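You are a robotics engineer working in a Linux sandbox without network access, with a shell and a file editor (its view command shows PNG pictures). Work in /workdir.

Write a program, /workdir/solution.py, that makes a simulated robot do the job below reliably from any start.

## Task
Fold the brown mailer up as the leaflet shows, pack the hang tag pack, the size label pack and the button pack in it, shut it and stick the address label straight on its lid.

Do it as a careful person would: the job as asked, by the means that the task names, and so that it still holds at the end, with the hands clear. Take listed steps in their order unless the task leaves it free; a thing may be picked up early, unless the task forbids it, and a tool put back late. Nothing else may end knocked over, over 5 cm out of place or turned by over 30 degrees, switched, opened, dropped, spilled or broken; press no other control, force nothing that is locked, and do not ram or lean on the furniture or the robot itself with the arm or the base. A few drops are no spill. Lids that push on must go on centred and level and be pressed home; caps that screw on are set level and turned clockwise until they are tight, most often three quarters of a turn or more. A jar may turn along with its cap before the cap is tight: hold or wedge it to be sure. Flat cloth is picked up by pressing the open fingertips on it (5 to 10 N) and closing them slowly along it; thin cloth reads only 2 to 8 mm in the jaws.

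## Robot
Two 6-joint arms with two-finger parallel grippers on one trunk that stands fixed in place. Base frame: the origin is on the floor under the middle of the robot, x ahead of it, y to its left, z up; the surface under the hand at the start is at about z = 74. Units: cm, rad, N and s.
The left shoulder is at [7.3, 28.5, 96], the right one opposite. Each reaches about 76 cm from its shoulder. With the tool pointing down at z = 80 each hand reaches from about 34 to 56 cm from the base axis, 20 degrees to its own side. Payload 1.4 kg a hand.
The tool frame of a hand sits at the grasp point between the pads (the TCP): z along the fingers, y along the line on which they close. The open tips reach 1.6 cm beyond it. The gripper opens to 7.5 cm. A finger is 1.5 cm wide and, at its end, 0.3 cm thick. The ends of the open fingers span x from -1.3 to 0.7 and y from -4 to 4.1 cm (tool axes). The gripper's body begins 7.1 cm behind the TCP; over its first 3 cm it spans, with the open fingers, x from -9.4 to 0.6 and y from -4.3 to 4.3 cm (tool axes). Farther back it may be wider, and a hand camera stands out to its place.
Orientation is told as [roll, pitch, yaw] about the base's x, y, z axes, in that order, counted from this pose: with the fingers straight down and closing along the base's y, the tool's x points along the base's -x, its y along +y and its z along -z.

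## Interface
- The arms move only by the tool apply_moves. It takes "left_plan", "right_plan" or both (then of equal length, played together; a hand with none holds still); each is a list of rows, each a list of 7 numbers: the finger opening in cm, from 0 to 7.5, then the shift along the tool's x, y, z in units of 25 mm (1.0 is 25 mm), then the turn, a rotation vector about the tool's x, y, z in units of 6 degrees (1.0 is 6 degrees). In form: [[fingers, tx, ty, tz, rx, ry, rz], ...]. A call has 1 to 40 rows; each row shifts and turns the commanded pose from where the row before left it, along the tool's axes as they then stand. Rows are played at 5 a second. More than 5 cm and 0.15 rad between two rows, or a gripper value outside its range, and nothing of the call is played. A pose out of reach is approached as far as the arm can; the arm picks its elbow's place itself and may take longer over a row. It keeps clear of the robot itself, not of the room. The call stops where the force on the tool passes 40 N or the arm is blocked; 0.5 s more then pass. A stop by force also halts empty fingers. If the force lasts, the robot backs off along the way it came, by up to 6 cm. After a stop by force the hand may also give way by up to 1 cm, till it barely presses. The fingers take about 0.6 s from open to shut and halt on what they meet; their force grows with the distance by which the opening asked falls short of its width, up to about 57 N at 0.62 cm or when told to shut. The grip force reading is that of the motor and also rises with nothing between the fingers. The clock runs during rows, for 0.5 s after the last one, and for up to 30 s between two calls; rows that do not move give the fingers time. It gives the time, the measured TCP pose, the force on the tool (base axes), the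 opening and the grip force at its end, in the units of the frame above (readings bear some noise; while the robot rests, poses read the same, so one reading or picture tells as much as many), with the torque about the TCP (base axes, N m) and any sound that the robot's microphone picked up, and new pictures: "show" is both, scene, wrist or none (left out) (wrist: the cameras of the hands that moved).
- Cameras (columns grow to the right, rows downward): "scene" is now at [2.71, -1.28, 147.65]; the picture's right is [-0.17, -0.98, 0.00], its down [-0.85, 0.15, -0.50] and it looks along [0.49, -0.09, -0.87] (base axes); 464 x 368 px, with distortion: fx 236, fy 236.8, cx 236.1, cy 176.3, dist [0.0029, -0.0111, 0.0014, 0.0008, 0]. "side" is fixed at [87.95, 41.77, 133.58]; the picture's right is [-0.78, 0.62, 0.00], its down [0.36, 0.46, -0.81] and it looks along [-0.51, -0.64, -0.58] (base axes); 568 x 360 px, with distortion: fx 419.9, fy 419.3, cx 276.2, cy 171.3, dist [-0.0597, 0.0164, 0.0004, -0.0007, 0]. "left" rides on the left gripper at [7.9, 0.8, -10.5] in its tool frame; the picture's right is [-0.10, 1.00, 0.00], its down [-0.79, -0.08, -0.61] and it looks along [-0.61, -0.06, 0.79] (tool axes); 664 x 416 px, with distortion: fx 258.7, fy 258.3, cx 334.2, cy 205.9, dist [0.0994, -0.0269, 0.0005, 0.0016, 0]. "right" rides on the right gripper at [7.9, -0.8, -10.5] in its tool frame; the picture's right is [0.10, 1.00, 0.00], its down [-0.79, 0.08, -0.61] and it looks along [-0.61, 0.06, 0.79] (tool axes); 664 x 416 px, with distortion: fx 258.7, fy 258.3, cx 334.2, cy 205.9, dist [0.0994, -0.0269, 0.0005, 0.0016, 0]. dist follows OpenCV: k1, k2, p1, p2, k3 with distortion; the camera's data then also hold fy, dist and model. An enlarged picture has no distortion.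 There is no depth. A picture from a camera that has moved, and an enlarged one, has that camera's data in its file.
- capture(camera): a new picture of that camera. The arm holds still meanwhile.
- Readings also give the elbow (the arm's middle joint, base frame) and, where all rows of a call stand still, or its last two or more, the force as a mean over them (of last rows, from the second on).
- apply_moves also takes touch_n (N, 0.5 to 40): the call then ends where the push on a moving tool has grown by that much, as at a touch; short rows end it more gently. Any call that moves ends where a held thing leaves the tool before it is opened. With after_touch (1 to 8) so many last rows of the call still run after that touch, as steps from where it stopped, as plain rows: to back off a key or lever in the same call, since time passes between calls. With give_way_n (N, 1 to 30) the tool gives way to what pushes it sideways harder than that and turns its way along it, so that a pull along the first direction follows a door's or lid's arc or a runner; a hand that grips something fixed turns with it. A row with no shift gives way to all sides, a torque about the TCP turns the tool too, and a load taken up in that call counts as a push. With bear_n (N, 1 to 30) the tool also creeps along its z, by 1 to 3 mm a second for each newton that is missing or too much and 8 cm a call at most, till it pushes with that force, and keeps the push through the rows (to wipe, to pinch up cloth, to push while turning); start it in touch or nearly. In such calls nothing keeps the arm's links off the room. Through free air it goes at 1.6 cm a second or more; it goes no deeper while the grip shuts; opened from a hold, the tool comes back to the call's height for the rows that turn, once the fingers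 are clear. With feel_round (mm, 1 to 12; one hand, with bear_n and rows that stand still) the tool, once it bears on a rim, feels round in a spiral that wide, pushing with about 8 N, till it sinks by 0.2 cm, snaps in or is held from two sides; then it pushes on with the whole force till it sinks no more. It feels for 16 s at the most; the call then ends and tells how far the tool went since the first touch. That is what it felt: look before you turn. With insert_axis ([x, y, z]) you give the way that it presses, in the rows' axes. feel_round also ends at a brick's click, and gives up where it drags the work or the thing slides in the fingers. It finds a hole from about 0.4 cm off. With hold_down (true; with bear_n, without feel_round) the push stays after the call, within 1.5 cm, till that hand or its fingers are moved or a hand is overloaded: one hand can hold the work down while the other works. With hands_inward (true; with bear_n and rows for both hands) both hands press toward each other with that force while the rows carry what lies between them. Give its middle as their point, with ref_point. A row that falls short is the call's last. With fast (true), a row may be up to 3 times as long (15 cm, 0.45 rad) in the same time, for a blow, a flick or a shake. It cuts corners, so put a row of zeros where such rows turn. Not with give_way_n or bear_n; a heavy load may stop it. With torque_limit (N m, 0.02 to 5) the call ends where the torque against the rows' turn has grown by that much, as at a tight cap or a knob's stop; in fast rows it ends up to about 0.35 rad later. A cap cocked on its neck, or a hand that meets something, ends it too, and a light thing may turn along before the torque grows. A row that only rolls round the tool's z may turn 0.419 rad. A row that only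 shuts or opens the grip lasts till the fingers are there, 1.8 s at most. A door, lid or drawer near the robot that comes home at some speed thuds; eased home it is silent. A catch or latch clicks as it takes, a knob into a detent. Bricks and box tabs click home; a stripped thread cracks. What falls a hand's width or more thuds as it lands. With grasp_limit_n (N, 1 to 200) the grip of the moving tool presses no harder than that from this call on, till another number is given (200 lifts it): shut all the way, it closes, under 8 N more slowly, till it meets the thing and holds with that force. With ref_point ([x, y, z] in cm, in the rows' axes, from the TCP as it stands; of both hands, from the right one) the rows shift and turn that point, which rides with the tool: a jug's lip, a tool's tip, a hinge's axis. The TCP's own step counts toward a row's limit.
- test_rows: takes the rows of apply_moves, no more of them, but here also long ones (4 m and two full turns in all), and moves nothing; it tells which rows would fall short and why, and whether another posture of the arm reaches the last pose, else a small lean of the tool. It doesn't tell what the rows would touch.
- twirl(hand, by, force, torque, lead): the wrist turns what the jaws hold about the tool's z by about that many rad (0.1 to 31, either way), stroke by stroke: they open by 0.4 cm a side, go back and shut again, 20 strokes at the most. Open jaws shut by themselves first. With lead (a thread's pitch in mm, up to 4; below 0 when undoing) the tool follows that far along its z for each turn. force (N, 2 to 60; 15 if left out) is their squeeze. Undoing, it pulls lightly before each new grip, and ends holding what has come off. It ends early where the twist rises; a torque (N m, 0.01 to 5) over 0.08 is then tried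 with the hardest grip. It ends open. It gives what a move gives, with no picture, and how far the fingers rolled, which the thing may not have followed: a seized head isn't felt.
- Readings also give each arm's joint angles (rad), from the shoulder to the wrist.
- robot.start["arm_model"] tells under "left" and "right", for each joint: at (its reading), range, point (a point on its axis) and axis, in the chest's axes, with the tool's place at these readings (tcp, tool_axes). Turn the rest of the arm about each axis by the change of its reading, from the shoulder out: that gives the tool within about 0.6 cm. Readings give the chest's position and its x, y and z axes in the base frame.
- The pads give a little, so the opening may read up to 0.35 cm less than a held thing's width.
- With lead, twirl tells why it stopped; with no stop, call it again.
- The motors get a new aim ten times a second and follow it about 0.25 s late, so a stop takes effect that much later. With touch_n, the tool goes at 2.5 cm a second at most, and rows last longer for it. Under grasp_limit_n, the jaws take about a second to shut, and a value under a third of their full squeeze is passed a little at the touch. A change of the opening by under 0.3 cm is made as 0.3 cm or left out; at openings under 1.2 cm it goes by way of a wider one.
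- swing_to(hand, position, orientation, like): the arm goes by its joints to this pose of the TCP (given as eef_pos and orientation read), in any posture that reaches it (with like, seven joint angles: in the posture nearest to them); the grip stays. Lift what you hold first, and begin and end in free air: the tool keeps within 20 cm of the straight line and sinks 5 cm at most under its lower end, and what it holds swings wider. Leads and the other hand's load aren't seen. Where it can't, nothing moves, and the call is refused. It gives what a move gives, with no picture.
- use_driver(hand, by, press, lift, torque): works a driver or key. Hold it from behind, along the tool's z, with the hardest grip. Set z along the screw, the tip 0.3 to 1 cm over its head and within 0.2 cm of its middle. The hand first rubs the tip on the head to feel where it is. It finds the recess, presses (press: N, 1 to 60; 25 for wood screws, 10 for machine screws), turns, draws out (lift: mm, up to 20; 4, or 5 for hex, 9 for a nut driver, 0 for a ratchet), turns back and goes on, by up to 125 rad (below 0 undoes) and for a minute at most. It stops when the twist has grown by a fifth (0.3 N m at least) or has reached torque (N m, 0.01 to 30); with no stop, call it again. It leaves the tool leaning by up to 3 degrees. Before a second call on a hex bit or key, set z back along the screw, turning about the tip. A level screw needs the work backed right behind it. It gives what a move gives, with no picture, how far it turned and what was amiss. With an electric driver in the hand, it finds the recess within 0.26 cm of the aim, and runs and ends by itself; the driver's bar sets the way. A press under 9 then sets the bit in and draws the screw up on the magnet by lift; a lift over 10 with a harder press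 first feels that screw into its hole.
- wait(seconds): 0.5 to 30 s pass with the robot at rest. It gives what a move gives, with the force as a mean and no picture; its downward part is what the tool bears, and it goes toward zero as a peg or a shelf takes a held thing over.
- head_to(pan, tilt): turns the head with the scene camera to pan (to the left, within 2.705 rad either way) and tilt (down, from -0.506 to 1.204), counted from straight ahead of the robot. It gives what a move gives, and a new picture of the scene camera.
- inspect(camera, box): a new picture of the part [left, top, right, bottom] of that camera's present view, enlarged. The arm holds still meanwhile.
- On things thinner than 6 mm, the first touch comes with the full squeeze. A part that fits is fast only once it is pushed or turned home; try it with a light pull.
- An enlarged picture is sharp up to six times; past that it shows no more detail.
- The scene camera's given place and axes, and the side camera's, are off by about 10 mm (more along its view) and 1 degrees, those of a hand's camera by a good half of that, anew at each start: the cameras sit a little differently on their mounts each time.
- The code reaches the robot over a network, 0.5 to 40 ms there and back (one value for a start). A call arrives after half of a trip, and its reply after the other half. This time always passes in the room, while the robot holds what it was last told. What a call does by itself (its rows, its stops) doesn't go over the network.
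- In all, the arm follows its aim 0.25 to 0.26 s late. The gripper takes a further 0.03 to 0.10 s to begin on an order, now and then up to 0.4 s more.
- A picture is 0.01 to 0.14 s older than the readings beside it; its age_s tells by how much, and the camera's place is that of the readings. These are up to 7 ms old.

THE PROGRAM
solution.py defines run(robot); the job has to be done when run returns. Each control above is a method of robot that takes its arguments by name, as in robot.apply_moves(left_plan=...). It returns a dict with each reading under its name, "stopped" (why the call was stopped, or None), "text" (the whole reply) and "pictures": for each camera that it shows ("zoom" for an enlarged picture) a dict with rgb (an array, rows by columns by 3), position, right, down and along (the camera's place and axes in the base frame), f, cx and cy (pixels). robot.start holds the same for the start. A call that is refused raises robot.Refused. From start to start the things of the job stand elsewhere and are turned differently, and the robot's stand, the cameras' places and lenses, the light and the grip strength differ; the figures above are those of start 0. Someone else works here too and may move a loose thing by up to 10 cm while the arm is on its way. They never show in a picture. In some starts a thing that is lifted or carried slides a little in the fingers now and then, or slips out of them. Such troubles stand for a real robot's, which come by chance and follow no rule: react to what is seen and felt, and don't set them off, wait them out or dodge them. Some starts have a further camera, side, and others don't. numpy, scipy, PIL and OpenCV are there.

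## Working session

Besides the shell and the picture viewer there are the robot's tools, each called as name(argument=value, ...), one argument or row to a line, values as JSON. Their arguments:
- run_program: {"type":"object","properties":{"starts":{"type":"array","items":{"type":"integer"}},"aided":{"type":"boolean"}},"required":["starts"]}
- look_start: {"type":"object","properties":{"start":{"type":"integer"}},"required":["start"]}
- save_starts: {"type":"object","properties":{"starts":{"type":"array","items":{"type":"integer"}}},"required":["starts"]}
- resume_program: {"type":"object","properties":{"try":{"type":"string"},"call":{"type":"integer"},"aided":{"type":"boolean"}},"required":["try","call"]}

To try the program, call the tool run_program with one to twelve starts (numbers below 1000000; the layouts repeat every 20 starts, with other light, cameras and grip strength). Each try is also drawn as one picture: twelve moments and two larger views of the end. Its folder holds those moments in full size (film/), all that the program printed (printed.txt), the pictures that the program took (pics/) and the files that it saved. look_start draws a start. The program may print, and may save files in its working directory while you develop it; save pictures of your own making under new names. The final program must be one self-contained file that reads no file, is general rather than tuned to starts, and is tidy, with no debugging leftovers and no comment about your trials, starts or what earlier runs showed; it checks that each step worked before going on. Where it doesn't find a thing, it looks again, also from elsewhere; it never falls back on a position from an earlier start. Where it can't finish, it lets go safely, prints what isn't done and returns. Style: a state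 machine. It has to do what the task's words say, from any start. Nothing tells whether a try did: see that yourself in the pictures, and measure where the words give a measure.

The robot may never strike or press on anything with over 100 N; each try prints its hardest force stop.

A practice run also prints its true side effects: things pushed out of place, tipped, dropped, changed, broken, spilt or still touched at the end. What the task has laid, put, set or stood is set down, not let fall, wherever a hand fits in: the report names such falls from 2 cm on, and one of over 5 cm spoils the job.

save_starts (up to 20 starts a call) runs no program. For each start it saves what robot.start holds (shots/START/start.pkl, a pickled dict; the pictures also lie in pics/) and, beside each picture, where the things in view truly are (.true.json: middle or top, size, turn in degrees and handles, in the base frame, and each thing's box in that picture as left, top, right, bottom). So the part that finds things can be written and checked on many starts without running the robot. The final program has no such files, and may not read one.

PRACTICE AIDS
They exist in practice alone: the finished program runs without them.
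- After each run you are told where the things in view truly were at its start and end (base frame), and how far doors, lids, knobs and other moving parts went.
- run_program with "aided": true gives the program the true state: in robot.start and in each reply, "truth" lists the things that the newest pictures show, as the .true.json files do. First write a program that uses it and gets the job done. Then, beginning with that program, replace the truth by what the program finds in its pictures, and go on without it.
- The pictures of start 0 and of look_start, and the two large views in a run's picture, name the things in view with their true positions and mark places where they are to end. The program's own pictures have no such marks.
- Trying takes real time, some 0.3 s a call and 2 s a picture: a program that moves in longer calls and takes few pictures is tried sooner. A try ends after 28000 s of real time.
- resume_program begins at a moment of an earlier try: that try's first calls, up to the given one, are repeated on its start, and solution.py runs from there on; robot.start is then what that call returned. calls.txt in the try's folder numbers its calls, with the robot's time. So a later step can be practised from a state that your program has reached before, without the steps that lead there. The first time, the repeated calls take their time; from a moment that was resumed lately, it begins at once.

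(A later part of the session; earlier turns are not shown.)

```bash
cd /workdir && cat p1_core.py
```

```text
"""Fold a roll-end mailer, put three packs in it, shut it and stick the address label on its lid.

Lengths are in cm and angles in degrees, except for joint angles and rotation vectors (rad).
The mailer's own frame has its origin on the table under the middle of the base, u towards the
back wall, v to the left and z up.
"""
import re
from collections import Counter
from enum import Enum
from itertools import product
from typing import NamedTuple

import cv2
import numpy as np
from scipy.spatial import cKDTree
from scipy.spatial.transform import Rotation

TABLE = 74.0
PLATFORM_FRONT, PLATFORM_TOP = 15.5, 86.3        # the robot's own shoulder platform
SIDE = {"left": 1, "right": -1}
OTHER = {"left": "right", "right": "left"}
TIP = np.array([0.0, 0.0, 1.6])          # middle of the fingers' ends, in the tool frame
CORNER = np.array([0.6, 0.0, 1.6])       # their corner on the camera's side, where the fingers are straight
PALM = np.array([0.65, 0.0, -6.2])
UP = np.array([0.0, 0.0, 1.0])
FREE = np.zeros(3)


class Trouble(Exception):
    """A step did not work."""


# ---------------------------------------------------------------- geometry

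def vec(*x):
    return np.array(x, float)


def unit(v):
    return np.asarray(v, float) / np.linalg.norm(v)


def rot(w):
    return cv2.Rodrigues(np.asarray(w, float))[0]


def rotvec(R):
    return Rotation.from_matrix(R).as_rotvec()


def cos_sin(deg):
    return np.cos(np.radians(deg)), np.sin(np.radians(deg))


def wrap(deg, period=360.0):
    return (deg + period / 2) % period - period / 2


def yawed(deg):
    return rot(vec(0, 0, np.radians(deg)))


def ahead(deg):
    """Leans a downward tool so that its tip leads towards +x."""
    return rot(vec(0, -np.radians(deg), 0))


def leftward(deg):
    """Leans a downward tool so that its tip leads towards +y."""
    return rot(vec(np.radians(deg), 0, 0))


def down(camera):
    """The tool pointing down, with its camera side facing this compass direction."""
    return yawed(camera) @ np.diag([1.0, -1.0, -1.0])


def tool(h, forward, inward, camera):
    """A tool attitude told for the left hand and mirrored for the right one; inward leans the tip towards the other hand."""
    return ahead(forward) @ leftward(-SIDE[h] * inward) @ down(SIDE[h] * camera)


def block(centre, yaw, size, spacing=np.inf):
    """The corners of an upright block, or a grid of points that fills it."""
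    grid = np.meshgrid(*[np.linspace(-s / 2, s / 2, int(s / spacing) + 2) for s in size])
    return centre + np.stack(grid, -1).reshape(-1, 3) @ yawed(yaw).T


def slopes(f, x, step):
    """A function's value and its derivatives, by central differences."""
    return f(x), np.stack([(f(x + d) - f(x - d)) / (2 * d.sum()) for d in np.diag(step)], 1)


def robust_fit(linearised, start, spread, scales, noise=0.4):
    """Gauss-Newton with a shrinking outlier scale and a Gaussian prior round the start."""
    x = np.array(start, float)
    prior = np.diag(1 / np.asarray(spread, float) ** 2)
    for scale in scales:
        e, J = linearised(x)
        w = 1 / (1 + (e / scale) ** 2) ** 2 / max(noise, 2 * scale) ** 2
        x -= np.linalg.solve(J.T @ (J * w[:, None]) + prior, J.T @ (w * e) + prior @ (x - start))
    return x


def through_pose(residual, pose_of, x):
    """Linearises a residual that depends on x only by way of a camera pose."""
    p, R = pose_of(x)
    e, by_pose = slopes(lambda d: residual(p + d[:3], rot(d[3:]) @ R), np.zeros(6), [0.06] * 3 + [0.002] * 3)
    moved = [pose_of(x + d) for d in np.eye(len(x)) * 1e-4]
    return e, by_pose @ np.array([np.r_[p1 - p, (R1 @ R.T)[[2, 0, 1], [1, 2, 0]]] for p1, R1 in moved]).T / 1e-4


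# ---------------------------------------------------------------- arms

class Arm:
    """One arm's kinematics, with the errors between its motors' readings and its true pose.

    errors: six joint offsets, sag of elbow and wrist, scale of two wrist joints, a shift and a tilt
    of the whole arm, and the shift and turn of the hand camera on its mount.
    """
    JOINTS = [0, 1, 3, 4, 5, 6]
    STRAIGHTEST = 0.6                    # with a straighter elbow the tool's place and force are poorly known
    STIFFNESS = vec(7000, 7500, 7500, 1400, 1100, 1100)      # N cm / rad
    SPREAD = np.r_[np.radians([1.5, 1.0, 1.0, 3.5, 3.5, 3.5, 0.12, 0.25, 0.5, 0.4]), [3.0] * 3, np.radians([1.0] * 2),
                   [0.5] * 3, np.radians([1.2] * 3)]
    USUAL = np.r_[np.radians([0, 0, 0, 0, 0, 0, 0.45, -0.25]), np.zeros(13)]
    # Spheres (x, y, z, radius) that cover a finger, tip first, and the rest of the hand.
    FINGER = np.array([(0, 0.1, 1.1, 0.55), (-0.7, 0.3, -0.4, 1.1), (-0.3, 0.8, -2.5, 1.0), (-2.8, 0.8, -2.5, 1.1),
                       (-0.5, 1.4, -5.3, 1.4), (-4.2, 1.4, -5.2, 1.5), (-8, 1.4, -6.4, 1.5)])
    HAND = np.array([(-1, 3, -8, 1.8), (-1, -3, -8, 1.8), (-7.6, 3, -8, 1.8), (-7.6, -3, -8, 1.8), (-4.4, 0, -9.5, 3.1),
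                     (-4.4, 0, -13, 3.1), (-4.4, 0, -16.6, 3.6), (-8.3, 0, -10, 1.5), (8.6, 0, -11.6, 2.1), (4, 0, -11.8, 0.8)])

    def __init__(self, model, chest):
        self.zero = vec(*model["at"])[self.JOINTS]
        self.limits = np.array(model["range"], float)[self.JOINTS]
        self.points = np.array(model["point"], float)[self.JOINTS] + chest
        self.axes = np.array([unit(model["axis"][j]) for j in self.JOINTS])
        self.tcp = vec(*model["tcp"]) + chest
        self.tool = Rotation.from_matrix(np.array(model["tool_axes"]).T).as_matrix()
        self.errors = np.zeros(len(self.SPREAD))

    def chain(self, q):
        """Tool place and axes, and each joint's point and axis, for an arm without errors."""
        R, t, points, axes = np.eye(3), np.zeros(3), [], []
        for point, axis, angle in zip(self.points, self.axes, q - self.zero):
            points.append(R @ point + t)
            axes.append(R @ axis)
            R = R @ rot(axis * angle)
            t = points[-1] - R @ point
        return R @ self.tcp + t, R @ self.tool, np.array(points), np.array(axes)

    def bend(self, q, errors):
        """What the true joint angles have over the motors' ones."""
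        p, R, points, axes = self.chain(q)
        masses = np.array([(points[2] + points[3]) / 2, points[3], points[4], p + R @ vec(-4, 0, -11)])
        load = [np.cross(masses[j - 2:] - points[j], -UP) @ axes[j] @ vec(0.1, 0.04, 0.04, 0.08)[j - 2:] for j in (2, 3)]
        wrist = errors[7] * load[1] + errors[8] * (q[3] - 0.6)
        return errors[:6] + vec(0, 0, errors[6] * load[0], wrist, errors[9] * (q[4] - 1.57), 0)

    def true_chain(self, q, errors):
        p, R, points, axes = self.chain(q + self.bend(q, errors) if errors.any() else q)
        tilt = rot(np.r_[errors[13:15], 0])
        shift = errors[10:13] + self.points[0] - tilt @ self.points[0]
        return tilt @ p + shift, tilt @ R, points @ tilt.T + shift, axes @ tilt.T

    def true_pose(self, q, errors=None):
        return self.true_chain(q, self.errors if errors is None else errors)[:2]

    def spheres(self, q, g, tips=True, errors=None):
        """Centres and radii of spheres that cover the hand and the forearm."""
        p, R, points, axes = self.true_chain(q, self.errors if errors is None else errors)
        finger = self.FINGER[0 if tips else 3:] + (0, g / 2, 0, 0)
        hand = np.vstack([self.HAND, finger, finger * (1, -1, 1, 1)])
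        motor = p + R @ self.HAND[6, :3] - 6.5 * axes[4]
        forearm = np.linspace(points[3], points[2], 5)
        return np.vstack([p + hand[:, :3] @ R.T, motor, forearm]), np.r_[hand[:, 3], 3.6, 4.6, [3.8] * 4]

    def platform_room(self, q):
        """How far the robot reckons an aim to be from its own platform; it holds back one that comes within a centimetre."""
        centres, radii = self.spheres(q, 7.5, errors=0 * self.errors)
        return (np.maximum(centres[:, 0] - PLATFORM_FRONT, centres[:, 2] - PLATFORM_TOP) - radii).min()

    def give_per_newton(self, q, part=TIP):
        """How far each joint's aim has to lead for a force at a part of the tool."""
        p, R, points, axes = self.chain(q)
        return np.cross(axes, p + R @ part - points) / self.STIFFNESS[:, None]

    def solve(self, p, R, seed, errors=None):
        """Motor angles that put the true tool at a pose, and by how far they miss it (cm)."""
        best = None
        for q in (seed, vec(*seed[:3], 0.5, 1.57, 1.2), vec(*seed[:3], 0.5, 1.57, -1.2)):
            for _ in range(40):
                here, turned, points, axes = self.true_chain(q, self.errors if errors is None else errors)
                miss = np.r_[p - here, 20 * rotvec(R @ turned.T)]
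                if np.linalg.norm(miss) < 0.005:
                    return q, 0.0
                J = np.r_[np.cross(axes, here - points).T, 20 * axes.T]
                dq = np.linalg.solve(J.T @ J + np.eye(6), J.T @ miss)
                q = np.clip(q + dq / max(1, np.abs(dq).max() / 0.4), *self.limits.T)
            if best is None or np.linalg.norm(miss) < best[1] - 0.1:
                best = q, np.linalg.norm(miss)
        return best


class Stop(NamedTuple):
    """A true tool pose with the fingers' opening and the force (N) that a part of it is to exert there. None keeps either."""
    p: np.ndarray
    R: np.ndarray
    g: float = None
    push: np.ndarray = FREE
    part: np.ndarray = TIP


class Hands:
    """Moves both tools through stops. The joints are springs: aim = where a hand should be + give, which makes its push."""

    def __init__(self, robot):
        self.robot, self.last = robot, robot.start
        self.arm = {h: Arm(robot.start["arm_model"][h], vec(*robot.start["chest position"])) for h in SIDE}
        self.opening = {h: min(7.5, self.last[h + "_grip_width"]) for h in SIDE}
        self.want, self.give, self.sent, self.clicks, self.moved_last = {}, {}, {}, 0, "right"
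        for h in SIDE:
            self.resync(h)

    def resync(self, h):
        self.want[h], self.give[h], self.sent[h] = self.joints(h), np.zeros(6), self.reading(h)

    def settle(self, h):
        """Counts on from where the hand has got to, under the strain that it now has."""
        q = self.joints(h)
        self.want[h], self.give[h] = q, self.want[h] + self.give[h] - q

    def joints(self, h):
        """The motors' angles, taken from the pose reading, which has less noise than theirs."""
        arm, read = self.arm[h], vec(*self.last[h + "_joint angles"])[Arm.JOINTS]
        q, miss = arm.solve(*self.reading(h), read, 0 * arm.errors)
        return q if miss < 0.05 else read

    def reading(self, h):
        turn = Rotation.from_euler("xyz", self.last[h + "_orientation"]).as_matrix()
        return vec(*self.last[h + "_eef_pos"]), turn @ down(180)

    def pose(self, h):
        return self.arm[h].true_pose(self.joints(h))

    def goal(self, h):
        return self.arm[h].true_pose(self.want[h])

    def width(self, h):
        return self.last[h + "_grip_width"]

    def force(self, h):
        """The force that the tip exerts, by how far the joints give."""
        q = self.joints(h)
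        return np.linalg.lstsq(self.arm[h].give_per_newton(q), self.want[h] + self.give[h] - q, rcond=None)[0]

    def leeway(self, h, stop, margin=0.05):
        """How much nearer to the platform a stop might be; far below zero if the joints, less a margin, do not reach it."""
        arm = self.arm[h]
        q, miss = arm.solve(stop.p, stop.R, self.want[h])
        if miss > 0.05 or min(np.abs(arm.limits - q[:, None]).min(), q[2] - arm.STRAIGHTEST) < margin:
            return -100.0
        return arm.platform_room(q + arm.give_per_newton(q, stop.part) @ stop.push) - 1

    def reaches(self, h, stop, margin=0.05):
        return self.leeway(h, stop, margin) > 0

    def solve(self, h, p, R, seed):
        q, miss = self.arm[h].solve(p, R, seed)
        if miss > 1.0:
            raise Trouble(f"the {h} hand does not reach {np.round(p, 1)}")
        return q

    def move(self, step=2.0, turn=7.0, show="none", options=None, **ways):
        """Straight lines from stop to stop; both hands' lists are played side by side."""
        ways = {h: way if isinstance(way, list) else [way] for h, way in ways.items()}
        tracks = {h: [(self.want[h], self.give[h], self.opening[h])] for h in ways}
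        for stops in zip(*ways.values()):
            legs, count = {}, 1
            for h, (p, R, g, push, part) in zip(ways, stops):
                q, give, opening = tracks[h][-1]
                p0, R0 = self.arm[h].true_pose(q)
                more = 0 * give if push is None else self.arm[h].give_per_newton(self.arm[h].solve(p, R, q)[0], part) @ push - give
                legs[h] = p0, R0, p - p0, rotvec(R0.T @ R), give, more, opening if g is None else g
                need = max(np.linalg.norm(p - p0) / step, np.degrees(np.linalg.norm(legs[h][3])) / turn, abs(more).max() / 0.03)
                count = max(count, int(np.ceil(need - 0.05)))
            for h, (p0, R0, shift, swing, give, more, g) in legs.items():
                for k in np.arange(1, count + 1) / count:
                    tracks[h].append((self.solve(h, p0 + k * shift, R0 @ rot(k * swing), tracks[h][-1][0]), give + k * more, g))
        return self.play(tracks, show, options)

    def swing(self, h, route, g):
        """Goes through free air by the joints, from one set of motor angles to the next."""
        self.play({h: [(self.want[h], self.give[h], g)] + [(q, np.zeros(6), g) for q in route]})
        self.anchor(h)

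    def anchor(self, h):
        """Tells the robot a free hand's aim in absolute terms, since it shifts the aim of a hand that was held back."""
        p, R = self.arm[h].chain(self.want[h])[:2]
        try:
            self.last = self.robot.swing_to(hand=h, position=p.tolist(), like=np.insert(self.want[h], 2, 0).tolist(),
                                            orientation=Rotation.from_matrix(R @ down(180).T).as_euler("xyz").tolist())
        except self.robot.Refused:
            return
        self.sent[h] = p, R
        if self.last["stopped"]:
            self.resync(h)

    def play(self, tracks, show="none", options=None):
        """Has lists of (motor angles, give, opening) played. Card slipping past a finger ends a call; then it goes on."""
        self.moved_last = next(iter(tracks))
        while True:
            aims = {h: (self.want[h], self.give[h], self.opening[h]) for h in SIDE}
            rows, legs = self.rows(tracks)
            for i in range(0, len(legs), 40):
                plans = {h + "_plan": rows[h][i:i + 40] for h in rows}
                self.last = self.robot.apply_moves(show=show if i + 40 >= len(legs) else "none", **plans, **(options or {}))
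                self.clicks += self.last["text"].count("click")
                if self.last["stopped"]:
                    break
            else:
                return self.last
            for h in SIDE:
                self.resync(h)
            if "left the tool" not in self.last["stopped"]:
                raise Trouble(self.last["stopped"])
            reached = legs[i + int(re.search(r"row (\d+)", self.last["stopped"])[1]) - 1]
            left = legs[-1] + 1 - reached
            tracks = {h: [(self.want[h], self.give[h], 0)] + (tracks[h][reached:] if h in tracks else [aims[h]] * left) for h in SIDE}

    def rows(self, tracks):
        """The rows for each hand, and for each row the point of the tracks that it heads for."""
        rows, owners = {h: [] for h in tracks}, []
        for i in range(1, len(next(iter(tracks.values())))):
            count = 1
            while True:
                legs = {h: self.leg(h, track[i - 1], track[i], count) for h, track in tracks.items()}
                if all(np.linalg.norm(row[1:4]) < 1.7 and np.linalg.norm(row[4:]) < 1.4 for leg, _ in legs.values() for row in leg):
                    break
                count += 1
            owners += [i] * count
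            for h, (leg, end) in legs.items():
                rows[h] += leg
                self.sent[h], (self.want[h], self.give[h], self.opening[h]) = end, tracks[h][i]
        return rows, owners

    def leg(self, h, start, end, count):
        rows, (p0, R0) = [], self.sent[h]
        q0, q1 = start[0] + start[1], end[0] + end[1]
        for k in np.arange(1, count + 1) / count:
            p, R = self.arm[h].chain(q0 + k * (q1 - q0))[:2]
            rows.append(np.r_[end[2], R0.T @ (p - p0) / 2.5, np.degrees(rotvec(R0.T @ R)) / 6].tolist())
            p0, R0 = p, R
        return rows, (p0, R0)

    def rest(self, h, g=None, rows=2, show="none", options=None):
        """Stands still, to work the fingers or to let the arm settle."""
        return self.play({h: [(self.want[h], self.give[h], self.opening[h] if g is None else g)] * (rows + 1)}, show, options)
```

```bash
cd /workdir && cat p3_bench.py
```

```text
# ---------------------------------------------------------------- the bench

PARKED = {h: Stop(vec(25, 31 * s, TABLE + 26), down(180)) for h, s in SIDE.items()}
LOOKOUT = {h: Stop(vec(29, 20 * s - 4, TABLE + 24), yawed(-58 * s) @ ahead(28) @ down(180), 7.5) for h, s in SIDE.items()}
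PACK_LOOKS = [Stop(vec(x, y, TABLE + 24), ahead(lean) @ down(180), 7.5) for x, y, lean in ((27, -28, 0), (36, -24, 25), (30, -6, 15))]
LABEL_LOOKS = [Stop(vec(x, y, TABLE + 22), ahead(20) @ down(180), 7.5) for x, y in ((38, 24), (30, 14))]
IN_SIDE_WALL = {"front ear": 89.5, "back ear": 89.5, "outer": 89.5, "top": 82, "inner": 98}
# Looks at the flat blank that calibrate the left hand: tip x, y, z from the blank, lean ahead, lean inward, camera side.
CALIBRATION_LOOKS = [
    (-4, -2, 14, 15, 45, 240), (0, 4, 16, -20, 45, 240), (-6, -3, 10, 0, -5, 220), (0, 4, 10, 35, -15, 220),
    (0, 9, 12, 5, 45, 150), (-4, 6, 13, 40, 20, 130), (-7, 6, 13, 15, -10, 90), (10, 7, 11, 35, 15, 70),
    (3, 9, 15, 35, 10, 60), (-1, 9, 13, 0, 30, 50)]


def blank_gap(pose, points):
    """The least distance from the flat blank at (x, y, yaw) to these points."""
    local = (points - vec(*pose[:2], 0)) @ yawed(pose[2])
    return sample(OUTLINE, (local[:, :2] + GRID_ORIGIN) * GRID).min() if len(points) else np.inf


class Bench:
    """What is known of the things on the table, how they are found, and how the hands get about among them."""

    def __init__(self, robot):
        self.robot = robot
        self.hands = Hands(robot)
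        self.white, self.mount, self.head_errors = {}, {}, np.zeros(6)
        self.centre, self.yaw = None, 0.0                # the mailer's frame
        self.folds = {name: 0.0 for name in PANELS}
        self.last_seen = None                            # both, as the last look found them
        self.packs = {}                                  # those on the table, by name: (centre, yaw)
        self.label = None                                # on the feeder: (centre, direction from the free end to the far one)
        self.held = {}                                   # by hand: a thing's name, and the stop at which it was taken
        self.holding = {}                                # the stop of a hand that stays on the box while the other one works
        self.table_front, self.wall, self.leaflet = 0.0, -100.0, np.zeros((0, 3))

    # ---- frames

    def world(self, point):
        return self.centre + np.asarray(point, float) @ yawed(self.yaw).T

    def local(self, point):
        return (point - self.centre) @ yawed(self.yaw)

    def at(self, point, R, g=None, part=TIP, push=FREE):
        """The stop that puts a part of the tool at a point, all in the mailer's frame."""
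        B = yawed(self.yaw)
        return Stop(self.world(point) - B @ R @ part, B @ R, g, B @ push, part)

    def where(self, h, part=TIP):
        p, R = self.hands.pose(h)
        return self.local(p + R @ part)

    def frame(self, panel, folds):
        """A panel's turn and shift from the flat blank, with some creases at other angles than now."""
        return panel_frames({**self.folds, **folds})[panel]

    def work_place(self):
        """Where the hands reach every fold (x, y, yaw), as near as feeder, leaflet and the table's edges allow."""
        if self.folds["back"] > 30:
            return vec(40.5, max(-4.5, self.wall + 37.5), 0)
        fixed = np.vstack([self.feeder_points(), self.leaflet])
        places = [vec(x, y, 0) for x in np.arange(max(31, self.table_front + 7), 42, 0.5) for y in np.arange(max(-9, self.wall + 37), 0, 0.5)]
        return min(places, key=lambda p: np.hypot(p[0] - 36, p[1] + 4) + 10 * max(0, 1.2 - blank_gap(p, fixed)))

    def off_place(self):
        """By how many times its tolerance the mailer is off the work place."""
        off = vec(*self.centre[:2], wrap(self.yaw)) - self.work_place()
        return np.abs(off / (1.0, 1.0, 2.5)).max()

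    # ---- getting about

    def feeder_points(self):
        if self.label is None:
            return np.zeros((0, 3))
        centre, yaw = self.label
        feeder = block(centre + yawed(yaw) @ vec(FEEDER_BEHIND, 0, -FEEDER[2] / 2), yaw, FEEDER, 1.5)
        return np.vstack([feeder, block(centre, yaw, LABEL, 1.5)])

    def pack_points(self, but=None):
        return np.vstack([np.zeros((0, 3))] + [block(*place, PACKS[name].size, 1.2) for name, place in self.packs.items() if name != but])

    def obstacles(self, but=None):
        frames = panel_frames(self.folds)
        mailer = [self.world(points @ frames[name][0].T + frames[name][1]) for name, points in PANEL_POINTS.items() if name != but]
        return cKDTree(np.vstack(mailer + [self.feeder_points(), self.pack_points(but)]))

    def clearance(self, h, postures, g, obstacles, tips=True, load=0.0):
        """The least room that a hand has in these postures; load is the radius of what it holds."""
        hands, least = self.hands, np.inf
        others, their_radii = hands.arm[OTHER[h]].spheres(hands.want[OTHER[h]], hands.opening[OTHER[h]])
        for q in postures:
            centres, radii = hands.arm[h].spheres(q, g, tips)
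            if load:
                centres, radii = np.vstack([centres, hands.arm[h].true_pose(q)[0]]), np.r_[radii, load]
            x, y, z = centres.T
            gaps = [z - TABLE + 0.5, y - self.wall - 1, np.maximum(x - PLATFORM_FRONT, z - PLATFORM_TOP), obstacles.query(centres)[0] - 0.3,
                    (np.linalg.norm(centres[:, None] - others, axis=2) - their_radii).min(1) - 1]
            least = min(least, (np.min(gaps, 0) - radii).min())
        return least

    def room_at(self, h, stops, obstacles, tips=False):
        """The least room that a hand has at these stops, or far below zero where it doesn't reach one."""
        hands, least = self.hands, np.inf
        for stop in stops:
            if (least := min(least, hands.leeway(h, stop, 0.1))) < -3:
                return least
        return min(least, self.clearance(h, [hands.solve(h, stop.p, stop.R, hands.want[h]) for stop in stops], stops[0].g, obstacles, tips))

    def eased(self, h, stop):
        """The stop with the tool leaning as much farther ahead as the arm needs to reach it."""
        point = stop.p + stop.R @ stop.part
        leaning = (stop._replace(p=point - R @ stop.part, R=R) for R in (ahead(lean) @ stop.R for lean in range(0, 40, 5)))
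        return next((option for option in leaning if self.hands.reaches(h, option, 0.02)), stop)

    def travel(self, h, stop, load=0.0):
        """Takes a hand through free air to a stop, by the simplest way that has room."""
        hands, arm, obstacles = self.hands, self.hands.arm[h], self.obstacles()
        g = hands.opening[h] if stop.g is None else stop.g
        start, end = hands.want[h], hands.solve(h, stop.p, stop.R, hands.want[h])
        if np.abs(end - start).max() < 0.01 and g == hands.opening[h]:
            return

        def shifted(q, *shift):
            p, R = arm.true_pose(q)
            return arm.solve(p + shift, R, q)[0]

        def routes():
            yield [end]
            aside = hands.solve(h, *PARKED[h][:2], start)
            for up, back, out in ((5, 0, 0), (10, 3, 0), (6, 6, 0), (6, 2, 8), (16, 5, 0), (10, 8, 10)):
                first, last = (shifted(q, -back, out * SIDE[h], up) for q in (start, end))
                yield from ([first, end], [last, end], [first, last, end], [first, aside, last, end])

        def room(route):
            if any(q[2] < arm.STRAIGHTEST for q in route[:-1]):
                return -np.inf
            legs = [np.linspace(a, b, int(np.abs(b - a).max() / 0.1) + 3)[1:] for a, b in zip([start] + route, route)]
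            return self.clearance(h, np.vstack(legs), max(g, hands.width(h)), obstacles, load=load)

        enough, best = min(2.0, room([start]) - 0.2, self.clearance(h, [end], max(g, hands.width(h)), obstacles, load=load) - 0.2), None
        for route in routes():
            found = room(route)
            if best is None or found > best[0] + 0.1:
                best = found, route
            if found >= enough:
                break
        hands.swing(h, best[1], g)
        if np.linalg.norm(hands.pose(h)[0] - stop.p) > 2.5:
            hands.resync(h)
            raise Trouble(f"the {h} hand was held back on its way")

    def move(self, h, stops, **how):
        return self.hands.move(**{h: stops}, **how)

    def steer(self, h, stops):
        """Goes from stop to stop, and pushes the harder the more the hand has lagged so far."""
        more = np.zeros(3)
        for stop in stops:
            self.move(h, stop._replace(push=stop.push + more))
            p, R = self.hands.pose(h)
            more = np.clip(more + 1.3 * (stop.p - p + (stop.R - R) @ stop.part), -6, 6)

    def park(self):
        for h in SIDE:
            self.travel(h, PARKED[h])

    # ---- looking

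    def head_view(self, picture):
        view = View(picture, self.white.get("scene"))
        self.white["scene"] = view.white
        view.p, view.R = head_pose(view, self.head_errors)
        return view

    def overview(self):
        self.hands.last = self.robot.head_to(pan=0.0, tilt=1.05)
        return self.head_view(self.hands.last["pictures"]["scene"])

    def close_up(self, overview, points, border=4):
        pixels = overview.pixels(np.asarray(points))
        low, high = pixels.min(0) - border, pixels.max(0) + border
        half = max((high - low) / overview.size).clip(1 / 6, 1) * overview.size / 2
        middle = np.clip((low + high) / 2, half, overview.size - half)
        box = [int(x) for x in np.r_[middle - half, middle + half]]
        return self.head_view(self.robot.inspect(camera="scene", box=box)["pictures"]["zoom"])

    def hand_view(self, h):
        self.hands.last = self.hands.rest(h, rows=1, show="wrist")
        view, (p, R) = View(self.hands.last["pictures"][h], self.white[h]), self.hands.pose(h)
        place, axes = mounted(self.mount[h], self.hands.arm[h].errors)
        view.p, view.R = p + R @ place, R @ axes
        return view

    def find_blank(self, with_head=False):
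        overview = self.overview()
        self.centre, self.yaw, share = search_blank(overview)
        if share < 0.5:
            raise Trouble("the flat mailer is not in view")
        view = self.close_up(overview, self.world([(u, v, 0) for *_, outline in PANELS.values() for u, v in outline]))
        self.centre, self.yaw, errors, share = fit_blank(view, self.centre, self.yaw, with_head)
        self.head_errors += errors
        return share

    def calibrate_hand(self, h):
        """Fits an arm's errors to what its camera sees of the flat blank; gives the share of the rim that fits."""
        hands, shots = self.hands, []
        middle = np.clip(self.centre, (35, -6, TABLE), (41, 1, TABLE))
        stops = [Stop(middle + vec(x, y * SIDE[h], z) - tool(h, *lean) @ TIP, tool(h, *lean), 7.5) for x, y, z, *lean in CALIBRATION_LOOKS]
        for stop in stops + [LOOKOUT[h]]:
            self.travel(h, stop)
            shots.append((hands.rest(h, show="wrist")["pictures"][h], hands.joints(h)))
        self.white[h] = np.median([View(picture).white for picture, _ in shots], 0)
        shots = [(View(picture, self.white[h]), q) for picture, q in shots]
        p, R = hands.reading(h)
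        self.mount[h] = R.T @ (shots[-1][0].p - p), R.T @ shots[-1][0].R
        hands.arm[h].errors, share = fit_arm(hands.arm[h], shots, self.mount[h], hands.width(h), self.centre, self.yaw)
        self.travel(h, PARKED[h])
        return share

    def find_bounds(self):
        """The table's front edge, the wall at its right edge and the foot of the leaflet."""
        self.table_front, self.wall, self.leaflet = table_bounds(self.overview())

    def spot(self, search, fit, h=None):
        """The first of a search's finds that an exact fit bears out, in the view of a hand or in close-ups from the head."""
        view = self.hand_view(h) if h else self.overview()
        for rough in search(view):
            if found := fit(view if h else self.close_up(view, block(*rough, (14, 14, 2))), *rough):
                return found

    def find_packs(self, names):
        """Looks for these packs with the head, and for those that it misses with the right hand's camera."""
        self.park()
        self.packs = {name: place for name, place in self.packs.items() if name not in names}
        for stop in [None] + PACK_LOOKS:
            for name in [name for name in names if name not in self.packs]:
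                if stop:
                    self.travel("right", stop)
                if found := self.spot(lambda view: search_pack(view, name), lambda view, *rough: fit_pack(view, name, *rough), stop and "right"):
                    self.packs[name] = found

    def find_label(self):
        """Looks for the label on its feeder with the head, and if need be with the left hand's camera."""
        self.park()
        for stop in [None] + LABEL_LOOKS:
            if stop:
                self.travel("left", stop)
            if found := self.spot(search_label, fit_label, stop and "left"):
                self.label = found
                return
        raise Trouble("the label is not in view")

    def locked(self, h):
        return self.folds[h + " outer"] > 80 and self.folds[h + " top"] + self.folds[h + " inner"] > 160

    def loose_creases(self):
        """All creases but those that a finished side wall holds."""
        fixed = [name for h in SIDE if self.locked(h) for name in ("front", "back", *(f"{h} {part}" for part in IN_SIDE_WALL))]
        return [name for name in NAMES if name not in fixed]

    def look(self, *changed):
        """Measures the mailer's place and creases with the head and the free hands; the changed creases may stand at any angle.

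        Gives the head's view.
        """
        free = [h for h in SIDE if h not in self.holding]
        for h in free:
            self.travel(h, LOOKOUT[h]._replace(g=None if h in self.held else 7.5))
        guesses = [np.r_[self.centre[:2], self.yaw, [self.folds[name] for name in NAMES]]]
        if self.last_seen is not None and abs(self.last_seen - guesses[0]).max() > 5:
            guesses.append(self.last_seen)
        overview = self.overview()
        extent = np.vstack([Shape(x).corners for x in guesses + [shift_mailer(CardView(overview), guesses[0])]])
        views = [self.close_up(overview, extent, 10)] + [self.hand_view(h) for h in free]
        uncovered = 0.8 if self.holding else 1.0
        x, share = track_mailer(views, guesses, changed)
        if share < 0.8 * uncovered:
            x, share = max((x, share), track_mailer(views, guesses, [*changed, *self.loose_creases()]), key=lambda fit: fit[1])
        if share < 0.55 * uncovered:
            raise Trouble("the mailer is not clearly seen")
        self.last_seen, self.centre, self.yaw, self.folds = x, vec(*x[:2], TABLE), x[2], dict(zip(NAMES, x[3:]))
        for h in filter(self.locked, SIDE):
            self.folds.update({f"{h} {part}": angle for part, angle in IN_SIDE_WALL.items()}, front=89)
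        return views[0]
```

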